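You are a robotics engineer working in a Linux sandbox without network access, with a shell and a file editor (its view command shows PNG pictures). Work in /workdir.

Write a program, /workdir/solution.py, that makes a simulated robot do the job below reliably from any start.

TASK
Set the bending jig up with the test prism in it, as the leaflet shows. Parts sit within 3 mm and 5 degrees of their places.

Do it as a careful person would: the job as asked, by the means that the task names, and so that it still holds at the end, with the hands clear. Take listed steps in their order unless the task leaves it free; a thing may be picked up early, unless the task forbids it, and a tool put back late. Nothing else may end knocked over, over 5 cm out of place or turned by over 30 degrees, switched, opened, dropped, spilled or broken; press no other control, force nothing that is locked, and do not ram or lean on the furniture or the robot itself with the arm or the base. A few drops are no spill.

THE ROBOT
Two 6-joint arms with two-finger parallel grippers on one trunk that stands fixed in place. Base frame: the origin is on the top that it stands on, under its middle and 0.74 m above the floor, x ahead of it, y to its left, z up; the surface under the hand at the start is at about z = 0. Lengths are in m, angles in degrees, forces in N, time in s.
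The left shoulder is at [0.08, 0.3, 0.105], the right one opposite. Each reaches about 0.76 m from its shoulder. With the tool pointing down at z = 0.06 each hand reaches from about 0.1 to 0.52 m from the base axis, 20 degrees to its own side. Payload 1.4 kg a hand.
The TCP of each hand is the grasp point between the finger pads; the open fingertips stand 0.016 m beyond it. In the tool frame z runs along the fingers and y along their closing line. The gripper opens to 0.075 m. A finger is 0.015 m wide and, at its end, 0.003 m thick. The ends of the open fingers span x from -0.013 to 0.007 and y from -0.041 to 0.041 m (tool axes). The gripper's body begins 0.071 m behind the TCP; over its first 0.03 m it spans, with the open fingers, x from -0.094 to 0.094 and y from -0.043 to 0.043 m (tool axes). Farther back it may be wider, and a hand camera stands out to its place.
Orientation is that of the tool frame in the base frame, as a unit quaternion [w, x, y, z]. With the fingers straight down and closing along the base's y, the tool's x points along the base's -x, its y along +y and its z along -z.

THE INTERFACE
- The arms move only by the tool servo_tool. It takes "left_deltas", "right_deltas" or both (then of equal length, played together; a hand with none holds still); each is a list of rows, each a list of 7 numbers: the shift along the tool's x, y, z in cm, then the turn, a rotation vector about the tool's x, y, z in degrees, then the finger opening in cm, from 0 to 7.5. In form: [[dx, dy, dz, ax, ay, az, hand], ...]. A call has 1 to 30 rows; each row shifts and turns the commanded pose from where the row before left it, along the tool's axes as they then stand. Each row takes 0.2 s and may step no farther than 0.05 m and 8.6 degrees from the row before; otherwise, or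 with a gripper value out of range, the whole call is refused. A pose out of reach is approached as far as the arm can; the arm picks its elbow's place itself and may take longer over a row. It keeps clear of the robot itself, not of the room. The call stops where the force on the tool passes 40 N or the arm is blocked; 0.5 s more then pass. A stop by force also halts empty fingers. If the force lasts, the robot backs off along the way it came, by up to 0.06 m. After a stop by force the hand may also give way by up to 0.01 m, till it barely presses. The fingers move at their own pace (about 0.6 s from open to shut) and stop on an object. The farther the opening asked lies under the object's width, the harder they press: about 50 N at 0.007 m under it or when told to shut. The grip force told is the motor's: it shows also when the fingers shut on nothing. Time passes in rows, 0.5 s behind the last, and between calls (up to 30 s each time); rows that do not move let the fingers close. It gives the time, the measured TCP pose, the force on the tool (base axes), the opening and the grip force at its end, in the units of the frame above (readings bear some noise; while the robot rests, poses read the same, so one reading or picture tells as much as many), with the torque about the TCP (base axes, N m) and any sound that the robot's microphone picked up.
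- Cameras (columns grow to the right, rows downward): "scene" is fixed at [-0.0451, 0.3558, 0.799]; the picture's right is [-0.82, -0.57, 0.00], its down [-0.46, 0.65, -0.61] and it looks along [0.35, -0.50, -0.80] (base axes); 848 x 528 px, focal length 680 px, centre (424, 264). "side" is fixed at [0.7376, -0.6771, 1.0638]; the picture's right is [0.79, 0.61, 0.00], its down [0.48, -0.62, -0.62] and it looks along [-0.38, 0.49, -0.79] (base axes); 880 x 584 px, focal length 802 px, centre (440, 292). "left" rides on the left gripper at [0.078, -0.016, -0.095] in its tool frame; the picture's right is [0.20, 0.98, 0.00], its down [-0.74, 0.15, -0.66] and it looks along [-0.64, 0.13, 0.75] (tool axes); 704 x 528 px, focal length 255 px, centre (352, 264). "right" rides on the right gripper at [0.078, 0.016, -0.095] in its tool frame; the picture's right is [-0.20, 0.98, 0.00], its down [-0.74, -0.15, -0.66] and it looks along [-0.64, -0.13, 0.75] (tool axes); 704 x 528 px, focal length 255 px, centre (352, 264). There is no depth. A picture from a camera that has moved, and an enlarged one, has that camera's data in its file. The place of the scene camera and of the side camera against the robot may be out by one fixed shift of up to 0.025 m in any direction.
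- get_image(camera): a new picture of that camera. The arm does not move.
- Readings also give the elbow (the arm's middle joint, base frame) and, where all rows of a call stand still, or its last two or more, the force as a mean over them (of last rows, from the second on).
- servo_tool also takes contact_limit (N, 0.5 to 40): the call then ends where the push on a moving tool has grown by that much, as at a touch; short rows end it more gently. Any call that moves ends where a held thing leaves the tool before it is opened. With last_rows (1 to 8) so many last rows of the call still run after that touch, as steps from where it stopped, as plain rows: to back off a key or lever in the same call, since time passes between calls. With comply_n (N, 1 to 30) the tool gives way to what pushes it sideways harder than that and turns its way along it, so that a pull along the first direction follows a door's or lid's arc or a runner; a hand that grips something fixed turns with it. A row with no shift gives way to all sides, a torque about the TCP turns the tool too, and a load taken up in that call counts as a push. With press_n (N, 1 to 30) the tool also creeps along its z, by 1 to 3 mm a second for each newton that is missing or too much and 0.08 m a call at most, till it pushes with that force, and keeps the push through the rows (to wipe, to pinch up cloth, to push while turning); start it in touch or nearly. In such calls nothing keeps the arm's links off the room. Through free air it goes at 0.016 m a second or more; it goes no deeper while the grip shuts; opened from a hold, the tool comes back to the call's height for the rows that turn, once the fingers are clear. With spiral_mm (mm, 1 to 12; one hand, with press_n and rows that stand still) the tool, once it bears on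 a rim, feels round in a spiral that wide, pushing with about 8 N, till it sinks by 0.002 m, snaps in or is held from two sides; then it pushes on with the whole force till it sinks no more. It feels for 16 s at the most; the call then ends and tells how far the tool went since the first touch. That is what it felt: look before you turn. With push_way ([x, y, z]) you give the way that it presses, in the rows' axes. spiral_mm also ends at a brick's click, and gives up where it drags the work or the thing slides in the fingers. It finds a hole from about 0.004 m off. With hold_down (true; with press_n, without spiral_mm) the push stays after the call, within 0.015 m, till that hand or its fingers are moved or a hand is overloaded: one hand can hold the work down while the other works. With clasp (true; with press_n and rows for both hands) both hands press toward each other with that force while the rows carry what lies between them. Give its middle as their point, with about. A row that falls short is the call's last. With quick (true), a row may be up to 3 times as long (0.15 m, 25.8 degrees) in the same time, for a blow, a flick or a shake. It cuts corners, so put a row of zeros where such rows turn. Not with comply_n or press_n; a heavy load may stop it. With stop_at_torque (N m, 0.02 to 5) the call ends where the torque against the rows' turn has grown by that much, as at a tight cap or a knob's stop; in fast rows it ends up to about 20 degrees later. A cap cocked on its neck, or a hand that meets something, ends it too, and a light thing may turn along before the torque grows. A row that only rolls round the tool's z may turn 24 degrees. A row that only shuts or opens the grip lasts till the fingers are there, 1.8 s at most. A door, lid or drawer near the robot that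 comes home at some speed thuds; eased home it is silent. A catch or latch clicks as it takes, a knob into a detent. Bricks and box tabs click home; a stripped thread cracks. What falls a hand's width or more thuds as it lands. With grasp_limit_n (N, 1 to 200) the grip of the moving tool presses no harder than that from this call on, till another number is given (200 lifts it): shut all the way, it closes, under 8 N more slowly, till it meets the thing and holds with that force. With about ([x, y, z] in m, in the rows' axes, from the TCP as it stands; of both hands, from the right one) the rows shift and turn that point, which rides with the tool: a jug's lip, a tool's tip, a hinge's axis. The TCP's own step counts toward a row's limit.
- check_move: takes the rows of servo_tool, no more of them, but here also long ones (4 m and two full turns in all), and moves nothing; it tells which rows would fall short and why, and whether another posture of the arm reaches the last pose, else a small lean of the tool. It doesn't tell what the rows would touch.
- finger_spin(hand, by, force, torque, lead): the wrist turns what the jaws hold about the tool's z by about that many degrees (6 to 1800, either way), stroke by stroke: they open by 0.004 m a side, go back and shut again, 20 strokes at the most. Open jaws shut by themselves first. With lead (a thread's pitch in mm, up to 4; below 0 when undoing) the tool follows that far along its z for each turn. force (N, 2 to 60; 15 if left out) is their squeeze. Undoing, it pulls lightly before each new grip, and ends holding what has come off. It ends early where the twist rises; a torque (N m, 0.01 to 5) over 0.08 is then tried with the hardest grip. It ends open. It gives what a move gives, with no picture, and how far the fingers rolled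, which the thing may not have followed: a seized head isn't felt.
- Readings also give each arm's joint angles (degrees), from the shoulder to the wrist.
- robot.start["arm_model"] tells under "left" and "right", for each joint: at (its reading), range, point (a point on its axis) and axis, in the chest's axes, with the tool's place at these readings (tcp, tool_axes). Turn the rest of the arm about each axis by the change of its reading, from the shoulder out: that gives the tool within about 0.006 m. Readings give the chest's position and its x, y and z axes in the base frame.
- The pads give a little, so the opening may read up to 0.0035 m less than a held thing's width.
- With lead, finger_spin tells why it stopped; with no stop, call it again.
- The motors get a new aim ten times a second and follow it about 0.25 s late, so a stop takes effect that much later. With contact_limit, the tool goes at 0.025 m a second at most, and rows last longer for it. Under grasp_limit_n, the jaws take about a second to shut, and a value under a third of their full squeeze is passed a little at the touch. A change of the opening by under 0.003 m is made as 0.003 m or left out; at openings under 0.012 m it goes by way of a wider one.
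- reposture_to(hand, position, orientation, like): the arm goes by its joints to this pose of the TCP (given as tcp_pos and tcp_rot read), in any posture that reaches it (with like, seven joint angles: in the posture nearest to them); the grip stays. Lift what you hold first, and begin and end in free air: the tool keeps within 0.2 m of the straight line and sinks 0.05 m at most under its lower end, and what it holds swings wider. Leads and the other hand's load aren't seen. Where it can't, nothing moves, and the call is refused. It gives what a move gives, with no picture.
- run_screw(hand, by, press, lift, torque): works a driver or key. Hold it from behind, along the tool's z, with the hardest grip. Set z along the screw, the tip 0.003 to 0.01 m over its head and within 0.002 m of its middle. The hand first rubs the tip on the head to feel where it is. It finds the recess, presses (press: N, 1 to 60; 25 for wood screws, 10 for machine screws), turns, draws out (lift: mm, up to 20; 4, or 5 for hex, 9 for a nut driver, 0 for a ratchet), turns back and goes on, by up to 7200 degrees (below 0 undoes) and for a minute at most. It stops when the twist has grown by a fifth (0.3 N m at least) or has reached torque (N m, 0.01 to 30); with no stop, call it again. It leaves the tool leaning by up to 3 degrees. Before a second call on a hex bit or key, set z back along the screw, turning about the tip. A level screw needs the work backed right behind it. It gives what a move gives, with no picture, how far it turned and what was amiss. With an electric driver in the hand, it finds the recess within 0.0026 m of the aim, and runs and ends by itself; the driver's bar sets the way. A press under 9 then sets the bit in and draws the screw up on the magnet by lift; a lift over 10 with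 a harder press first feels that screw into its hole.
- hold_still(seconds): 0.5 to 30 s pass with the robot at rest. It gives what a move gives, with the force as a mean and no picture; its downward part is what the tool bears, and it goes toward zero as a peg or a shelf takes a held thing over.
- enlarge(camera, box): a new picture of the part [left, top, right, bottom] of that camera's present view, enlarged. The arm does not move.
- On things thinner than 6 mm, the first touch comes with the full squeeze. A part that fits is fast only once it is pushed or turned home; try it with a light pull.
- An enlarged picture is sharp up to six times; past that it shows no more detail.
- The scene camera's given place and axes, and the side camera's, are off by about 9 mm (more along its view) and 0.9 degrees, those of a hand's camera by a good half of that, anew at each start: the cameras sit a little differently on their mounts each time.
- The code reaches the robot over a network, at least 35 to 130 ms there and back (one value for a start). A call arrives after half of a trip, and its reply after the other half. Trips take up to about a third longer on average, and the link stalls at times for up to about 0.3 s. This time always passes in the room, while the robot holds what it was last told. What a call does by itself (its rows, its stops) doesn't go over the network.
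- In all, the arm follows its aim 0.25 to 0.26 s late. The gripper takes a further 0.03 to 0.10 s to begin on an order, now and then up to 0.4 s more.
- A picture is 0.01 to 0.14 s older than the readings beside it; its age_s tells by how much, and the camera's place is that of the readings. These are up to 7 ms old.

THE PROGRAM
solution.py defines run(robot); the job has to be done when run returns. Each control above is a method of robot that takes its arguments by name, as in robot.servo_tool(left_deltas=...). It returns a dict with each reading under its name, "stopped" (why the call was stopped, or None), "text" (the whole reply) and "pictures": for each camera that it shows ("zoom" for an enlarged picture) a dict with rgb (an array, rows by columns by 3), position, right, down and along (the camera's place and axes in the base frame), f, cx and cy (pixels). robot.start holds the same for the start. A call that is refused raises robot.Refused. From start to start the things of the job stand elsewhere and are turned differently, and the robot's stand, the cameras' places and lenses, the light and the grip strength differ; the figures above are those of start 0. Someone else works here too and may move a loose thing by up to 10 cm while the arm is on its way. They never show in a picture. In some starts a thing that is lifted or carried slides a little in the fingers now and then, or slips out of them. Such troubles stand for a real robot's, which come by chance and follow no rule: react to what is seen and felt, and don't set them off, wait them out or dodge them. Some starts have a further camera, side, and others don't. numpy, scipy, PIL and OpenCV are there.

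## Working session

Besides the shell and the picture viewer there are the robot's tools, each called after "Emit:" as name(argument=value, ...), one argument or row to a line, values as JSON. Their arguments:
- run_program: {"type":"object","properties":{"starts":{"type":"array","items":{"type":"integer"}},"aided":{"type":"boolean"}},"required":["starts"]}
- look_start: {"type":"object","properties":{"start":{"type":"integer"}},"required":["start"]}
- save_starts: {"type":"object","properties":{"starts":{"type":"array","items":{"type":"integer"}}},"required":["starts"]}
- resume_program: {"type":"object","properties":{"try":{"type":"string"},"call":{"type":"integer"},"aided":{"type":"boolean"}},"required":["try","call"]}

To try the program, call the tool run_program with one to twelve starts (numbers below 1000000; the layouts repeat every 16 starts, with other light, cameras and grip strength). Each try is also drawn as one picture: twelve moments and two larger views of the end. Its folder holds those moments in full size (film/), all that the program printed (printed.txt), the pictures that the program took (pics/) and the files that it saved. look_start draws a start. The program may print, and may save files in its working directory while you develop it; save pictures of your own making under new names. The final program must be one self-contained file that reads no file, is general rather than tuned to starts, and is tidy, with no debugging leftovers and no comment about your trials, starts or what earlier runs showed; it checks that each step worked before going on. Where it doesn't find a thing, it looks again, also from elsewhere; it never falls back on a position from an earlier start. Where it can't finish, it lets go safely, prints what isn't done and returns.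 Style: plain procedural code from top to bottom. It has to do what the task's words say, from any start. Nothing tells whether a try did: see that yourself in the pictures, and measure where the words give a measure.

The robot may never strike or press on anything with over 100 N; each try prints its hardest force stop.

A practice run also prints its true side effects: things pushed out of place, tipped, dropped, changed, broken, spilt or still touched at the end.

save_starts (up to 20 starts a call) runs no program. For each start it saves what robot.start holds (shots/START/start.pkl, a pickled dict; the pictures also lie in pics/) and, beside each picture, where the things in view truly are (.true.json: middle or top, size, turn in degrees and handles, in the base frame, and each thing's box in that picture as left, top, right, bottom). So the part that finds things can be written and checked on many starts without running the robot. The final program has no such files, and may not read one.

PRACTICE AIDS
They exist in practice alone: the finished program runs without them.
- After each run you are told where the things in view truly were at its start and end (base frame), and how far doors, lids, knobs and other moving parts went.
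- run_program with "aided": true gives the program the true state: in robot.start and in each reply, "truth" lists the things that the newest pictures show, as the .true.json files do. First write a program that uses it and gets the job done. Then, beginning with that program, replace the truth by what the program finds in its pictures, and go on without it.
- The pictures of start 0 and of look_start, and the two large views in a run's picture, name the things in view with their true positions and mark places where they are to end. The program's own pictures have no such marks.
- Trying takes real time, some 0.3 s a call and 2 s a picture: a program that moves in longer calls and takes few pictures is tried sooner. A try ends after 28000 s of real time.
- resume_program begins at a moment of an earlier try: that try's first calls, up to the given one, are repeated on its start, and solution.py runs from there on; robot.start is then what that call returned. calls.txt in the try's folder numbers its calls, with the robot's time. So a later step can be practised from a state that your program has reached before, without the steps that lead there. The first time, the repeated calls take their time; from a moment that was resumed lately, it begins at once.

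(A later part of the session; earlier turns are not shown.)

```bash
cd /workdir; cat src/5_arm.py src/6_look.py
```

```text
# ---------------------------------------------------------------- moving the arms
# A link trails its command by the joint's friction and the gear's play, and sags by an amount that is
# learnt on the way. Moves end with the same run-up of all joints, so that they stick alike each time.

FRICTION = np.array([0.38, 0.63, 0.47, 0.38, 0.47, 0.44]) * DEG
RUN_UP = np.array([1.2, 1.8, 1.8, -1.6, 1.5, 1.3]) * DEG
GEAR_PLAY = np.array([0.13, 0.03, 0.02, 0.03, 0.07, 0.09]) * DEG
JOINT_SIGNS = {"left": np.array([-1, 1, 1, 1, -1, -1]), "right": np.ones(6)}
WIDE_OPEN = 75


def take_readings(reply):
    for hand, arm in arms.items():
        angles = (np.array(reply[hand + "_joint angles"])[[0, 1, 3, 4, 5, 6]] - [0, 0, 0, 0, 90, 0]) * DEG
        told = frame(R=Rotation.from_quat(np.roll(reply[hand + "_tcp_rot"], -1)).as_matrix())
        pose = blend(told, tool_pose(hand, angles * JOINT_SIGNS[hand]), 0.5)
        motors = joints_for(hand, frame(reply[hand + "_tcp_pos"], pose[:3, :3]))
        change = motors - arm.get("motors", motors)
        joints = np.clip(arm.get("joints", motors), motors - GEAR_PLAY, motors + GEAR_PLAY)
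        fade(SLOTS[hand][6:12], ARM_DOUBT[6:12], np.exp(-np.abs(change).max() / (25 * DEG)))
        arm.update(motors=motors, joints=joints, width=reply[hand + "_gripper_width"] / MM)


def forget_command(hand):
    arms[hand].update(command=arms[hand]["motors"], aim=arms[hand]["joints"], way=np.zeros(6), sag=np.zeros(6))


def follow(hand, path):
    """Leads the arm's links through these joint angles, one row each."""
    arm = arms[hand]
    aim, way, command = arm["aim"], arm["way"], arm["command"]
    needed = np.abs(np.array(path) - aim).max(0) > 0.3 * DEG
    rows = []
    for joints in path:
        moving = needed & (((joints - aim) * way > 0) | (np.abs(joints - aim) > 0.15 * DEG))
        way, aim = np.where(moving, np.sign(joints - aim), way), np.where(moving, joints, aim)
        before = tool_pose(hand, command)
        command = np.where(moving, np.clip(aim + arm["sag"] + way * FRICTION, LOWEST - DEG, HIGHEST + DEG), command)
        step = inverse(before) @ tool_pose(hand, command)
        rows.append([*(step[:3, 3] * 100), *(turn_vector(step[:3, :3]) / DEG), arm["opening"] / 10])
    for first in range(0, len(rows), 30):
        try:
            reply = rig["robot"].servo_tool(**{hand + "_deltas": np.array(rows[first:first + 30]).tolist()})
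            take_readings(reply)
            trouble = reply["stopped"]
            if "out of reach" in reply["text"]:
                arm["adrift"] = True
                trouble = trouble or needed.any() and "its way is out of reach"
        except rig["robot"].Refused as refusal:
            trouble = str(refusal)
        if trouble:
            forget_command(hand)
            raise Mishap(f"the {hand} arm was stopped: {trouble}")
    arm.update(command=command, aim=aim, way=way)


def learn_sag(hand, gain=0.8):
    """To be called after a move through free air; a command that the robot has cut short is taken up anew."""
    arm = arms[hand]
    if arm.pop("adrift", False):
        forget_command(hand)
    elif np.abs(arm["aim"] - arm["joints"]).max() > 9 * DEG:
        forget_command(hand)
        raise Mishap(f"the {hand} arm did not get to its place")
    arm["sag"] = arm["sag"] + gain * (arm["aim"] - arm["joints"])


def eased(count):
    shares = np.linspace(0, 1, count + 1)[1:]
    return shares ** 2 * (3 - 2 * shares)


def paced(hand, joints_at, step):
    """Rows along a way, given as joint angles for shares from 0 to 1, that start and end gently."""
    poses = [tool_pose(hand, joints_at(share)) for share in np.linspace(0, 1, 13)]
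    pace = 12 * np.max([gap(A, B) for A, B in zip(poses, poses[1:])], 0) / [step, 160 * DEG * step]
    return [joints_at(share) for share in eased(int(1.5 * pace.max()) + 2)]


def swing_through(hand, corners, gain=0.8):
    """Turns the joints from one set of angles to the next, and runs up to the last."""
    start = corners[-1] - RUN_UP
    corners = [arms[hand]["aim"], *corners[:-1], start]
    path = [joints for a, b in zip(corners, corners[1:]) if np.abs(a - b).max() > 0.1 * DEG
            for joints in paced(hand, lambda share: a + share * (b - a), 36 * MM)]
    follow(hand, path + [start + share * RUN_UP for share in (0, *eased(5))])
    learn_sag(hand, gain)


def line_up(hand, goal, points, tolerance):
    """Brings the tool to a pose close by, till some points in its frame stand right as seen from above."""
    joints = joints_to(hand, goal)
    if joint_room(joints) < 0:
        raise Mishap(f"the {hand} arm can't reach that far")
    for gain in (0.7, 0.5, 0.5, 0.4, 0.4):
        miss = moved(true_tool(hand), points) - moved(goal, points)
        if np.linalg.norm(miss[:, :2], axis=1).max() < tolerance and -3.5 * MM < miss[:, 2].mean() < 7 * MM:
            return
        swing_through(hand, [joints], gain)


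def shift_height(hand, change, step=12 * MM):
    """Moves the tool straight up or down, by at most `step` in a row."""
    start = true_tool(hand, arms[hand]["aim"])
    path = paced(hand, lambda share: joints_to(hand, raised(start, share * change)), step)
    follow(hand, [np.clip(joints, LOWEST, HIGHEST) for joints in path])


def held_up(hand):
    """How far the tool stays above its aim."""
    return true_tool(hand)[2, 3] - true_tool(hand, arms[hand]["aim"])[2, 3]


def set_fingers(hand, opening):
    arms[hand]["opening"] = opening
    follow(hand, [arms[hand]["aim"]] * 3)


# ---------------------------------------------------------------- looking

MOUNTS = {"left": frame((0.078, -0.016, -0.0945), turn(np.array([-34.31, -27.97, 74.7]) * DEG)),
          "right": frame((0.078, 0.016, -0.095), turn(np.array([-29.48, -36.21, 96.83]) * DEG))}
SEARCH_STEP = {"base": 5, "board": 5, "leaflet": 9, "prism": 4, "crosshead": 4, "pad": 3, "roller": 3, "column": 3}
# The ways in which each thing can rest on the table, the usual one first.
RESTS = {"leaflet": [spun(2, -90)], "base": [np.eye(4)], "board": [np.eye(4)], "prism": [shifted(0, 0, 20)],
         "roller": [shifted(0, 0, 5) @ spun(0, 90)], "column": [shifted(0, 0, 7) @ spun(0, 90)],
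         "crosshead": [shifted(0, 0, z) @ spun(0, tilt) for z, tilt in ((0, 0), (15.5, 90), (39, 180))],
         "pad": [shifted(0, 0, z) @ spun(0, tilt) for z, tilt in ((0, 0), (5.5, 43), (17, 90), (22, 180))]}
TABLE_MIDDLE, TABLE_REACH = np.array([0.36, 0, 0]), (0.32, 0.58)
BACK_OF_TABLE = np.array([0.68, 0, 0]), (0.2, 0.35)
NEARBY = (0.14, 0.14)
FOUND = 0.5


def least_score(name):
    """The score from which a thing on the table counts as seen; bright steel stands out little there."""
    return 0.4 if kind(name) in RODS else FOUND


def links_model(hand):
    """A rough shape of an arm as it stands."""
    model = empty_model()
    pan, shoulder = arms[hand]["joints"][:2]
    elbow = ROOT[hand] + about(2, pan) @ [0.02 + UPPER_ARM * np.sin(shoulder), 0, UPPER_ARM * np.cos(shoulder)]
    wrist = moved(true_tool(hand), -WRIST_TO_TCP) + WRIST_LINK * UP
    cube = np.array(list(product((-40, 40), repeat=3)))
    for a, b in ((ROOT[hand], elbow), (elbow, wrist)):
        add_hull(model, np.vstack([a / MM + cube, b / MM + cube]))
    return model


def as_picture(shot, camera):
    u, _, v = np.linalg.svd(np.stack([shot["right"], shot["down"], shot["along"]], 1))
    picture = {key: shot[key] for key in ("rgb", "f", "cx", "cy")}
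    picture.update(camera=camera, given=frame(shot["position"], u @ v))
    if camera in HANDS:
        picture.update(joints=arms[camera]["joints"], fingers=finger_model(round(arms[camera]["width"])))
    else:
        picture["arms"] = [body for hand in HANDS for body in (
            (links_model(hand), np.eye(4)), (hand_model(WIDE_OPEN), true_tool(hand)))]
    return picture


def shoot(camera, focus=None):
    """A new picture, enlarged to show the points of the world in `focus` if that is given."""
    if focus is not None:
        lens = rig["robot"].start["pictures"][camera]
        size = np.array(lens["rgb"].shape[1::-1])
        spots = np.clip(pixels(lens, moved(inverse(camera_pose(as_picture(lens, camera))), focus)), 0, size)
        half = size * np.clip((np.ptp(spots, axis=0) / size).max() + 0.08, 0.3 if camera in HANDS else 0.2, 1) / 2
        if half[0] < 0.42 * size[0]:
            middle = np.clip((spots.min(0) + spots.max(0)) / 2, half, size - half)
            box = np.round([*(middle - half), *(middle + half)]).astype(int).tolist()
            return as_picture(rig["robot"].enlarge(camera=camera, box=box)["pictures"]["zoom"], camera)
    return as_picture(rig["robot"].get_image(camera=camera)["pictures"][camera], camera)


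def screens_for(picture, names):
    """All that may hide the named things, in the camera's frame."""
    back = inverse(camera_pose(picture))
    screens = [(model, back @ pose) for model, pose in obstacles(names) + picture.get("arms", [])]
    if picture["camera"] in HANDS:
        screens.append((picture["fingers"], inverse(arms[picture["camera"]]["mount"])))
    return screens


def best_fit(picture, model, expected, doubt, screens, starts, enough=0.6):
    """Fits a model from one start after the other, till one does well."""
    best = None
    for start in starts:
        result = fit(picture, model, expected, doubt, screens, start, (4, 2.5, 1.5, 0.8, 0.5))
        if best is None or result["score"] > best["score"]:
            best = result
        if best["score"] > enough:
            break
    return fit(picture, model, expected, doubt, screens, best["pose"], (0.5, 0.3))


def scattered(model, expected, doubt, count):
    """The expected pose, and others such as the doubt allows."""
    draws = np.random.default_rng(0).normal(size=(count, 6)) * np.linspace(0, 1.5, count)[:, None] ** 0.5
    return (twisted(expected, change, model["middle"]) for change in draws @ np.linalg.cholesky(doubt).T)


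def doubt_about(local, pivot, shifts, turns):
    """The doubt of a pose that may be out by so many mm and degrees along the axes it is given in."""
    R = local[:3, :3].T
    slopes = np.block([[R, R @ np.cross(moved(local, pivot), np.eye(3))], [0 * R, R]])
    return (slopes * np.concatenate([np.array(shifts) * MM, np.array(turns) * DEG]) ** 2) @ slopes.T


def calibrate_camera(hand):
    """Finds how the hand's camera sits by looking at the fingers."""
    picture = shoot(hand, moved(true_tool(hand), MM * np.array(list(product((-30, 8), (-52, 52), (-20, 18))))))
    model, expected = picture["fingers"], inverse(MOUNTS[hand])
    doubt = doubt_about(expected, model["middle"], (5, 5, 5), (0.35, 0.35, 0.35))
    result = best_fit(picture, model, expected, doubt, [], scattered(model, expected, doubt, 14), 0.75)
    if result["score"] > FOUND:
        arms[hand]["mount"] = inverse(result["pose"])
    return result["score"] > FOUND


def merit_of(name, picture, result, screens):
    """How surely a fit shows the thing: by its edges, its surface and the share of it that is in view."""
    if kind(name) in RODS:
        surface = 1.7 * gloss_match(picture, model_of(name), result["pose"], screens)
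    else:
        surface = 0.45 + 0.8 * colour_match(picture, camera_pose(picture), model_of(name), result["pose"], screens)
    return result["score"] * min(1, surface) * min(1, 0.5 + result["share"])


def is_ruled_out(name, place):
    """Whether a part has been given up twice at this place since it was last in a hand."""
    return sum(np.linalg.norm(place - other) < 15 * MM for other in last_places.get(name, [])) > 1


def candidates(name, picture, rests, centre, reach):
    """Places at the centre's height where the picture may show a thing, the best first, each with its merit."""
    model, camera, screens = model_of(name), camera_pose(picture), screens_for(picture, [name])
    back = inverse(camera)
    others = obstacles([name, "leaflet"] + [other for other in things if things[other]["on"] in (name, *HANDS)])
    entries = []
    for pose in search(picture, camera, screens, model, rests, centre, reach, SEARCH_STEP[kind(name)] * MM):
        if clearance([(model, pose)], others) > -15 * MM and not is_ruled_out(name, moved(pose, model["middle"])):
            doubt = doubt_about(frame(R=pose[:3, :3]), np.zeros(3), (8, 8, 10), (2, 2, 6))
            result = fit(picture, model, back @ pose, doubt, screens, back @ pose, (4, 2.5, 1.5, 1))
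            merit = merit_of(name, picture, result, screens)
            entries.append({"merit": merit, "pose": pose, "seen": result["pose"], "picture": picture})
    return sorted(entries, key=lambda entry: -entry["merit"])


def better(first, second):
    """The second of two fits only where it does clearly better."""
    return second if second["score"] > first["score"] + 0.035 else first


def sight(name, picture, starts=None, least_share=0.0):
    """Looks for a thing on the table about where it is expected, and learns from it."""
    riders = ["prism"] if name == "base" and is_fitted("prism") else []
    model = {**model_of(name), "riders": [(model_of(other), things[other]["local"]) for other in riders]}
    screens = screens_for(picture, [name, *riders])
    expected, _, doubt = expectation(name, picture, belief["mean"])
    if visible_edges(picture, model, expected, screens)[2] < least_share:
        return False
    result = best_fit(picture, model, expected, doubt, screens, starts or [expected])
    blur = np.sqrt(np.trace(doubt[:3, :3]))
    if not starts and (result["score"] < 0.62 or blur > 6 * MM):
        pose = pose_of(name)
        rests = [spun(2, yaw) @ frame((0, 0, pose[2, 3]), pose[:3, :3]) for yaw in (-10, -5, 0, 5, 10)]
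        near = candidates(name, picture, rests, pose[:3, 3] * [1, 1, 0], (2 * blur + 12 * MM,) * 2)
        starts = [entry["seen"] for entry in near[:2]]
    doubt = doubt + 100 * MODEL_DOUBT
    result = better(result, best_fit(picture, model, expected, doubt, screens, starts or [result["pose"]], 1))
    change = twist(expected, result["pose"], model["middle"])
    if result["score"] < least_score(name) or result["count"] < 50 or change @ np.linalg.solve(doubt, change) > 50:
        return False
    learn(name, picture, result)
    return True


def adopt(name, entry):
    """Takes a candidate for the thing's new place, if it stands a closer look."""
    before = things.get(name), belief["mean"].copy(), belief["doubt"].copy()
    put_on_table(name, entry["pose"])
    if sight(name, entry["picture"], [entry["seen"]]):
        return True
    things[name], belief["mean"], belief["doubt"] = before
    if not things[name]:
        del things[name]
    return False


def turned(spot, rest, turns):
    return [spot @ spun(2, yaw) @ rest for yaw in turns]


def turned_rests(name, count=1):
    """The first so many of a thing's rests, each turned in all the ways that look different."""
    rests, before = [], frame(R=pose_of(name)[:3, :3]) if name in things else np.eye(4)
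    for rest in RESTS[kind(name)][:count]:
        level = abs(rest[2, 2]) > 0.99
        turns = {"leaflet": range(-44, 45, 4), "board": range(0, 360, 6), "pad": [0] if level else range(0, 360, 20),
                 "crosshead": range(0, 180 if level else 360, 6)}.get(kind(name), range(-90, 90, 6))
        rests += turned(before, rest, turns)
    return rests


def seek(name, picture, rests, centre, reach):
    """Searches a part of the table for a thing, and checks the likely places in enlarged pictures."""
    model, checked = model_of(name), []
    for entry in candidates(name, picture, rests, centre * [1, 1, 0], reach)[:4]:
        place = moved(entry["pose"], model["middle"])
        if entry["merit"] < 0.65 * least_score(name) or any(np.linalg.norm(place - other) < 15 * MM for other in checked):
            continue
        checked.append(place)
        if entry["merit"] < 0.68 or len(rests) > 60 or kind(name) == "pad":
            close = shoot(picture["camera"], box_around(place, model["radius"] + 15 * MM))
            entry = max([{"merit": 0}] + candidates(name, close, rests, entry["pose"][:3, 3] * [1, 1, 0], (0.025, 0.025)),
                        key=lambda other: other["merit"])
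        if entry["merit"] > least_score(name) and adopt(name, entry):
            return True
    return False


def sight_or_seek(name, picture):
    """Looks for the base or the board where it is expected, and else as far round as it may have been moved."""
    return sight(name, picture) or seek(name, shoot(picture["camera"]), turned_rests(name), pose_of(name)[:3, 3], NEARBY)


def refit(name, picture, shifts, turns, tries, enough=0.7):
    """Fits a thing that may be out by so many mm and degrees along the axes of what it rides on."""
    model, local = model_of(name), things[name]["local"]
    expected = inverse(camera_pose(picture)) @ pose_of(name)
    pivot = model["middle"] - (0 if things[name]["on"] in HANDS else local[:3, :3].T @ moved(local, model["middle"]))
    doubt = doubt_about(local, pivot, shifts, turns)
    result = best_fit(picture, model, expected, doubt, screens_for(picture, [name]),
                      scattered(model, expected, doubt, tries), enough)
    return {**result, "local": local @ inverse(expected) @ result["pose"]}


def accept(name, result, least=FOUND):
    if result["score"] > least and result["count"] >= 20:
        things[name].update(local=result["local"], seen=True)
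    return things[name]["local"] is result["local"]


def measure(name, picture, least=FOUND):
    """Measures how a part sits in its holder or seat."""
    return accept(name, refit(name, picture, (1.8, 1.8, 1.2), (2.5, 2.5, 2.5), 12), least)


def measure_held(name, picture):
    """Measures how a part sits in the fingers; it may have slid or swung between them."""
    best = refit(name, picture, (3, 0.4, 3), (0.6, 4, 0.6), 4)
    for _ in range(3):
        wide = refit(name, picture, (7, 0.4, 9), (0.6, 12, 0.6), 40, 1)
        if better(best, wide) is best:
            break
        best = wide
        accept(name, best)
    return accept(name, best)


def box_around(point, half):
    return point + half * np.array(list(product((-1, 1), repeat=3)))
```

```bash
cd /workdir; cat src/7_plan.py
```

```text
# ---------------------------------------------------------------- planning

def spins(step):
    return [spun(2, angle) for angle in range(0, 360, step)]


def grasps(width, opening, heights, depths, tilts, offsets=(0,), cost=0, roll=0):
    """Tool poses in a part's frame, with the width gripped, the opening to come with, and a cost.

    The pads meet the part at a height and an offset from its origin, so far (depth) beyond the TCP.
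    """
    return [{"width": width, "opening": opening, "cost": cost + abs(offset) / 25,
             "grasp": shifted(offset, 0, height) @ spun(1, -tilt) @ frame(R=DOWN) @ spun(2, roll) @ shifted(1, 0, -depth)}
            for offset, height, depth, tilt in product(offsets, heights, depths, tilts)]


# The dearer grasps are for rods that lie on a flat or close beside something, and for a pad that has
# turned over: it is first stood on its rim, and turned the rest of the way with a second hold.
GRASPS = {"roller": grasps(10, 24, (0, 5), (10.5, 12.5), range(70, 141, 10))
          + grasps(10, 18, (-10, 0, 10), (13,), range(70, 121, 10), cost=2)
          + grasps(64, 75, (0,), (12.5,), (90,), cost=3, roll=90),
          "column": grasps(14, 40, (24, 36), (9, 12), range(0, 71, 10))
          + grasps(14, 28, (10, 24, 38), (13.5,), range(50, 111, 10), cost=1),
          "prism": grasps(40, 64, (-2,), (9,), range(-30, 41, 5)),
          "crosshead": grasps(31, 56, (21,), (9,), range(-30, 46, 5), (0, 24)),
          "pad": grasps(34, 58, (15,), (9,), range(-50, 71, 10))
          + grasps(34, 58, (12,), (13,), (-136.5, -50, -45, 45, 50, 136.5), cost=1)}
ROD_TURNS = [flip @ spin for flip in (np.eye(4), spun(0, 180)) for spin in spins(10)]
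# For each kind of part, in mm: the slack allowed in taking it, how far above its seat it comes free and is
# safely guided, and how far the soft arm may aim below it to press it home. Then its main axis, and the
# turns that leave it as it is.
PARTS = {"roller": {"slack": 2, "entry": 18, "guided": 7, "press": 7, "axis": 2, "turns": ROD_TURNS},
         "column": {"slack": 4, "entry": 22, "guided": 6, "press": 7, "axis": 2, "turns": ROD_TURNS},
         "prism": {"slack": 5, "entry": 12, "guided": 4, "press": 7, "axis": 0,
                   "turns": [spun(0, roll) @ spin for roll in range(0, 360, 90) for spin in spins(180)]},
         "crosshead": {"slack": 4, "entry": 48, "guided": 7, "press": 6, "axis": 0, "turns": spins(180)},
         "pad": {"slack": 2.5, "entry": 9, "guided": 6, "press": 3.5, "axis": 2, "turns": spins(10)}}
SPOTS = [frame((x, y, 0)) for x, y in product(np.arange(0.17, 0.54, 0.045), np.arange(-0.36, 0.37, 0.045))]
FAR = 30 * MM
SLIDE = 18 * MM
# The room to be left in the joints and round the hand, when a grasp is chosen and when it is a given.
WIDE_MARGINS, NARROW_MARGINS = (3 * DEG, 0.8 * MM), (1.5 * DEG, -1 * MM)


def distance_to(model, points):
    points = points[((points > model["low"] - FAR) & (points < model["high"] + FAR)).all(1)]
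    if not len(points):
        return np.inf
    return np.maximum.reduceat(points @ model["planes"][:, :3].T + model["planes"][:, 3], model["first_planes"], 1).min()


def clearance(bodies, others):
    """The least gap between some (model, pose) pairs and others, up to FAR; below 0 where they overlap."""
    least = FAR
    for (a, A), (b, B) in product(bodies, others):
        if np.linalg.norm(moved(A, a["middle"]) - moved(B, b["middle"])) < a["radius"] + b["radius"] + FAR:
            T = inverse(B) @ A
            spare = 10 * MM if b is MODELS["leaflet"] else 0
            least = min(least, distance_to(b, moved(T, a["probes"])) - spare,
                        distance_to(a, moved(inverse(T), b["probes"])) - spare)
    return least


def lowest(bodies):
    return min(moved(pose, model["corners"])[:, 2].min() for model, pose in bodies)


def height_to_clear(name, pose, tool):
    """How far the tool must rise for its fingertips to be well above a part."""
    top = moved(pose, model_of(name)["corners"])[:, 2].max()
    return max(top - moved(tool, 16 * MM * UP)[2] + 12 * MM, 25 * MM)


def height_to_free(name):
    """How far a part must rise to be well out of its seat or holder."""
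    return max(PARTS[kind(name)]["entry"] + 12, 32) * MM


def strain(hand, tool, rise, least_room):
    """How awkward it is for the arm to hold the tool so, and so much higher; infinite if it can't."""
    joints = joints_to(hand, tool)
    room = joint_room(joints)
    if room > least_room:
        room = min(room, joint_room(joints_to(hand, raised(tool, rise))))
    if room < least_room:
        return np.inf
    return ((np.arccos(min(-tool[2, 2], 1)) / (40 * DEG)) ** 2 + max(0, 1.25 - room / (8 * DEG)) ** 2
            + 0.3 * (joints[5] / (100 * DEG)) ** 2 + max(0, 2 - joints[2] / (25 * DEG)) ** 2)


def release_opening(width):
    return min(width + 12, WIDE_OPEN)


def best_turn(name, pose, hold, opening, bound, margins):
    """The cheapest of a part's like poses at which it can be taken or left with this hold, and the cost."""
    least_room, least_gap = margins
    options = []
    for like in PARTS[kind(name)]["turns"]:
        tool = pose @ like @ hold["grasp"]
        if tool[2, 2] < -0.3:
            rise = max(height_to_clear(name, pose, tool), height_to_free(name))
            options.append((strain(hold["hand"], tool, rise, least_room), rise, pose @ like))
    best, others = (bound, None), obstacles([name])
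    for cost, rise, like in sorted(options, key=lambda option: option[0]):
        if cost >= best[0]:
            break
        room, tool = FAR, like @ hold["grasp"]
        for height in (0, rise / 3, rise):
            body = [(hand_model(opening), raised(tool, height))]
            room = min(room, lowest(body), clearance(body, others + [(model_of(name), pose)])) if room > least_gap else room
        cost += max(0, 1.6 - room / (2.5 * MM)) ** 2
        if room > least_gap and cost < best[0] and clearance([(hand_model(hold["width"]), tool)], others) > least_gap / 2:
            best = cost, like
    return best


def all_holds(name):
    return [{**grasp, "hand": hand} for grasp in GRASPS[kind(name)] for hand in HANDS]


def best_hold(name, holds, take=None, put=None, margins=WIDE_MARGINS):
    """The cheapest of some holds to take a part at one pose and put it at another, or None."""
    best = {"cost": 14.0}
    for hold in holds:
        plan = dict(hold)
        for step, pose, opening in (("put", put, release_opening(hold["width"])), ("take", take, hold["opening"])):
            if pose is not None:
                more, plan[step] = best_turn(name, pose, hold, opening, best["cost"] - plan["cost"], margins)
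                if plan[step] is None:
                    break
                plan["cost"] += more
        else:
            best = plan
    return best if "hand" in best else None


def plan_take(name, goals):
    """How to take a part, if possible so that the same hold brings it to one of the goals; or None."""
    holds, pose = all_holds(name), pose_of(name)
    return (next(filter(None, (best_hold(name, holds, pose, goal) for goal in goals)), None)
            or best_hold(name, holds, pose) or best_hold(name, holds, pose, margins=NARROW_MARGINS))


def plan_put(hand, name, goal):
    """How the hand can put a part at a goal, as it holds it now, or None."""
    hold = {"hand": hand, "grasp": inverse(things[name]["local"]), "width": arms[hand]["grip"], "opening": 0, "cost": 0}
    return best_hold(name, [hold], put=goal, margins=NARROW_MARGINS)


def plan_lay_aside(hand, name, goals):
    """Where on the table to leave a held part, if possible so that a hand can take it on to one of the goals."""
    onward = [(goal, [hold for hold in all_holds(name) if best_hold(name, [hold], put=goal)]) for goal in goals]
    others, near = obstacles([name]), (pose_of(name)[:3, 3] + goals[0][:3, 3]) / 2
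    rests = turned(np.eye(4), RESTS[kind(name)][0], range(0, 180, 30))
    if name == "pad":
        rests = rests[:1] + turned(np.eye(4), RESTS["pad"][2], range(0, 360, 30))
    options = []
    for spot in sorted(SPOTS, key=lambda spot: np.linalg.norm(spot[:3, 3] - near)):
        for pose in (spot @ rest for rest in rests):
            plan = clearance([(model_of(name), pose)], others) > 25 * MM and plan_put(hand, name, pose)
            if plan:
                sequels = filter(None, (best_hold(name, holds, pose, goal) for goal, holds in onward))
                options.append((plan["cost"] + next(sequels, {"cost": 100})["cost"], plan["put"]))
        if any(cost < 2 + len(options) / 15 for cost, _ in options):
            break
    if not options:
        raise Mishap(f"there is no free spot for the {name}")
    return min(options, key=lambda option: option[0])[1]


def tilted(hand, tool, degrees):
    """The tool with its fingers tilted away from the arm's foot."""
    outward = unit((tool[:3, 3] - ROOT[hand]) * [1, 1, 0])
    return frame(tool[:3, 3], turn(np.cross(outward, UP) * degrees * DEG) @ tool[:3, :3])


def lifted(hand, tool, height):
    """Joint angles for the tool so much higher, and tilted as far as the wrist needs; or None."""
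    for tilt in range(0, 61, 3):
        joints = joints_to(hand, tilted(hand, raised(tool, height), tilt))
        if joint_room(joints) > 0.5 * DEG:
            return joints
    return None


def hand_bodies(hand, tool, slide=0.0):
    """The hand and what it holds; the latter also as it would hang after sliding down so far."""
    return ([(hand_model(round(max(arms[hand]["width"], arms[hand]["opening"]))), tool)]
            + [(model_of(name), raised(tool @ things[name]["local"], -drop)) for name in held_by(hand) for drop in {0, slide}])


def way_is_free(hand, a, b, others, spare, floor, slide=0.0):
    for share in np.linspace(0, 1, int(np.abs(b - a).max() / (2.5 * DEG)) + 3):
        bodies = hand_bodies(hand, true_tool(hand, a + share * (b - a)), slide)
        if lowest(bodies) < floor - slide or clearance(bodies, others) < spare:
            return False
    return True


def travel(hand, goal):
    """Takes the tool to a pose by the lowest free way: up, across and down."""
    others = obstacles(held_by(hand))
    floor = 50 * MM if held_by(hand) else 135 * MM
    ends = []
    for tool in (true_tool(hand), goal):
        spare = min(clearance(hand_bodies(hand, tool), others), 8 * MM) - 2 * MM
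        tops = [(height, lifted(hand, tool, height * MM)) for height in (0, 15, 35, 60, 90, 120, 160, 200)]
        ends.append([(height, top) for height, top in tops if top is not None
                     and way_is_free(hand, top, top, others, 14 * MM, floor)
                     and way_is_free(hand, joints_to(hand, tool), top, others, spare, -1)])
    ways = sorted(product(*ends), key=lambda pair: pair[0][0] + pair[1][0])
    for slide, ((_, a), (height, b)) in product((SLIDE, 0), ways):
        if way_is_free(hand, a, b, others, 14 * MM, floor, slide):
            swing_through(hand, [a, b, joints_to(hand, goal)] if height else [a, b])
            return
    raise Mishap(f"there is no free way for the {hand} arm")


def park_pose(hand):
    return true_tool(hand, np.array([90 if hand == "left" else -90, -15, 90, 78, 0, 0]) * DEG)


def park(hand):
    if gap(true_tool(hand), park_pose(hand))[0] > 30 * MM:
        travel(hand, park_pose(hand))


def turn_to(hand):
    """Gets the other arm out of this one's way."""
    park(HANDS[hand == "left"])


def view_pose(hand, point, roll=0):
    """A free pose from which the hand's camera looks down on a point, and its cost."""
    best, others = (np.inf, None), obstacles()
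    for tilt, spin in product(range(10, 56, 15), (0, 30, -30, 60, -60)):
        pan = np.arctan2(*(point - ROOT[hand])[1::-1])
        tool = tilted(hand, frame(point, about(2, pan + (roll + spin) * DEG) @ DOWN), tilt)
        tool = tool @ frame((0, 0, (0.175 - point[2]) / tool[2, 2]))
        cost = strain(hand, tool, 0, WIDE_MARGINS[0]) + abs(spin) / 30
        if cost < best[0] and clearance(hand_bodies(hand, tool), others) > 20 * MM:
            best = cost, tool
    return best


def view(point, hands=HANDS, roll=0):
    """A picture of a point's surroundings by the hand that gets there more easily, or None."""
    hand = min(hands, key=lambda hand: np.linalg.norm(point - ROOT[hand]))
    tool = view_pose(hand, point, roll)[1]
    if tool is None:
        return None
    turn_to(hand)
    travel(hand, tool)
    return shoot(hand)
```

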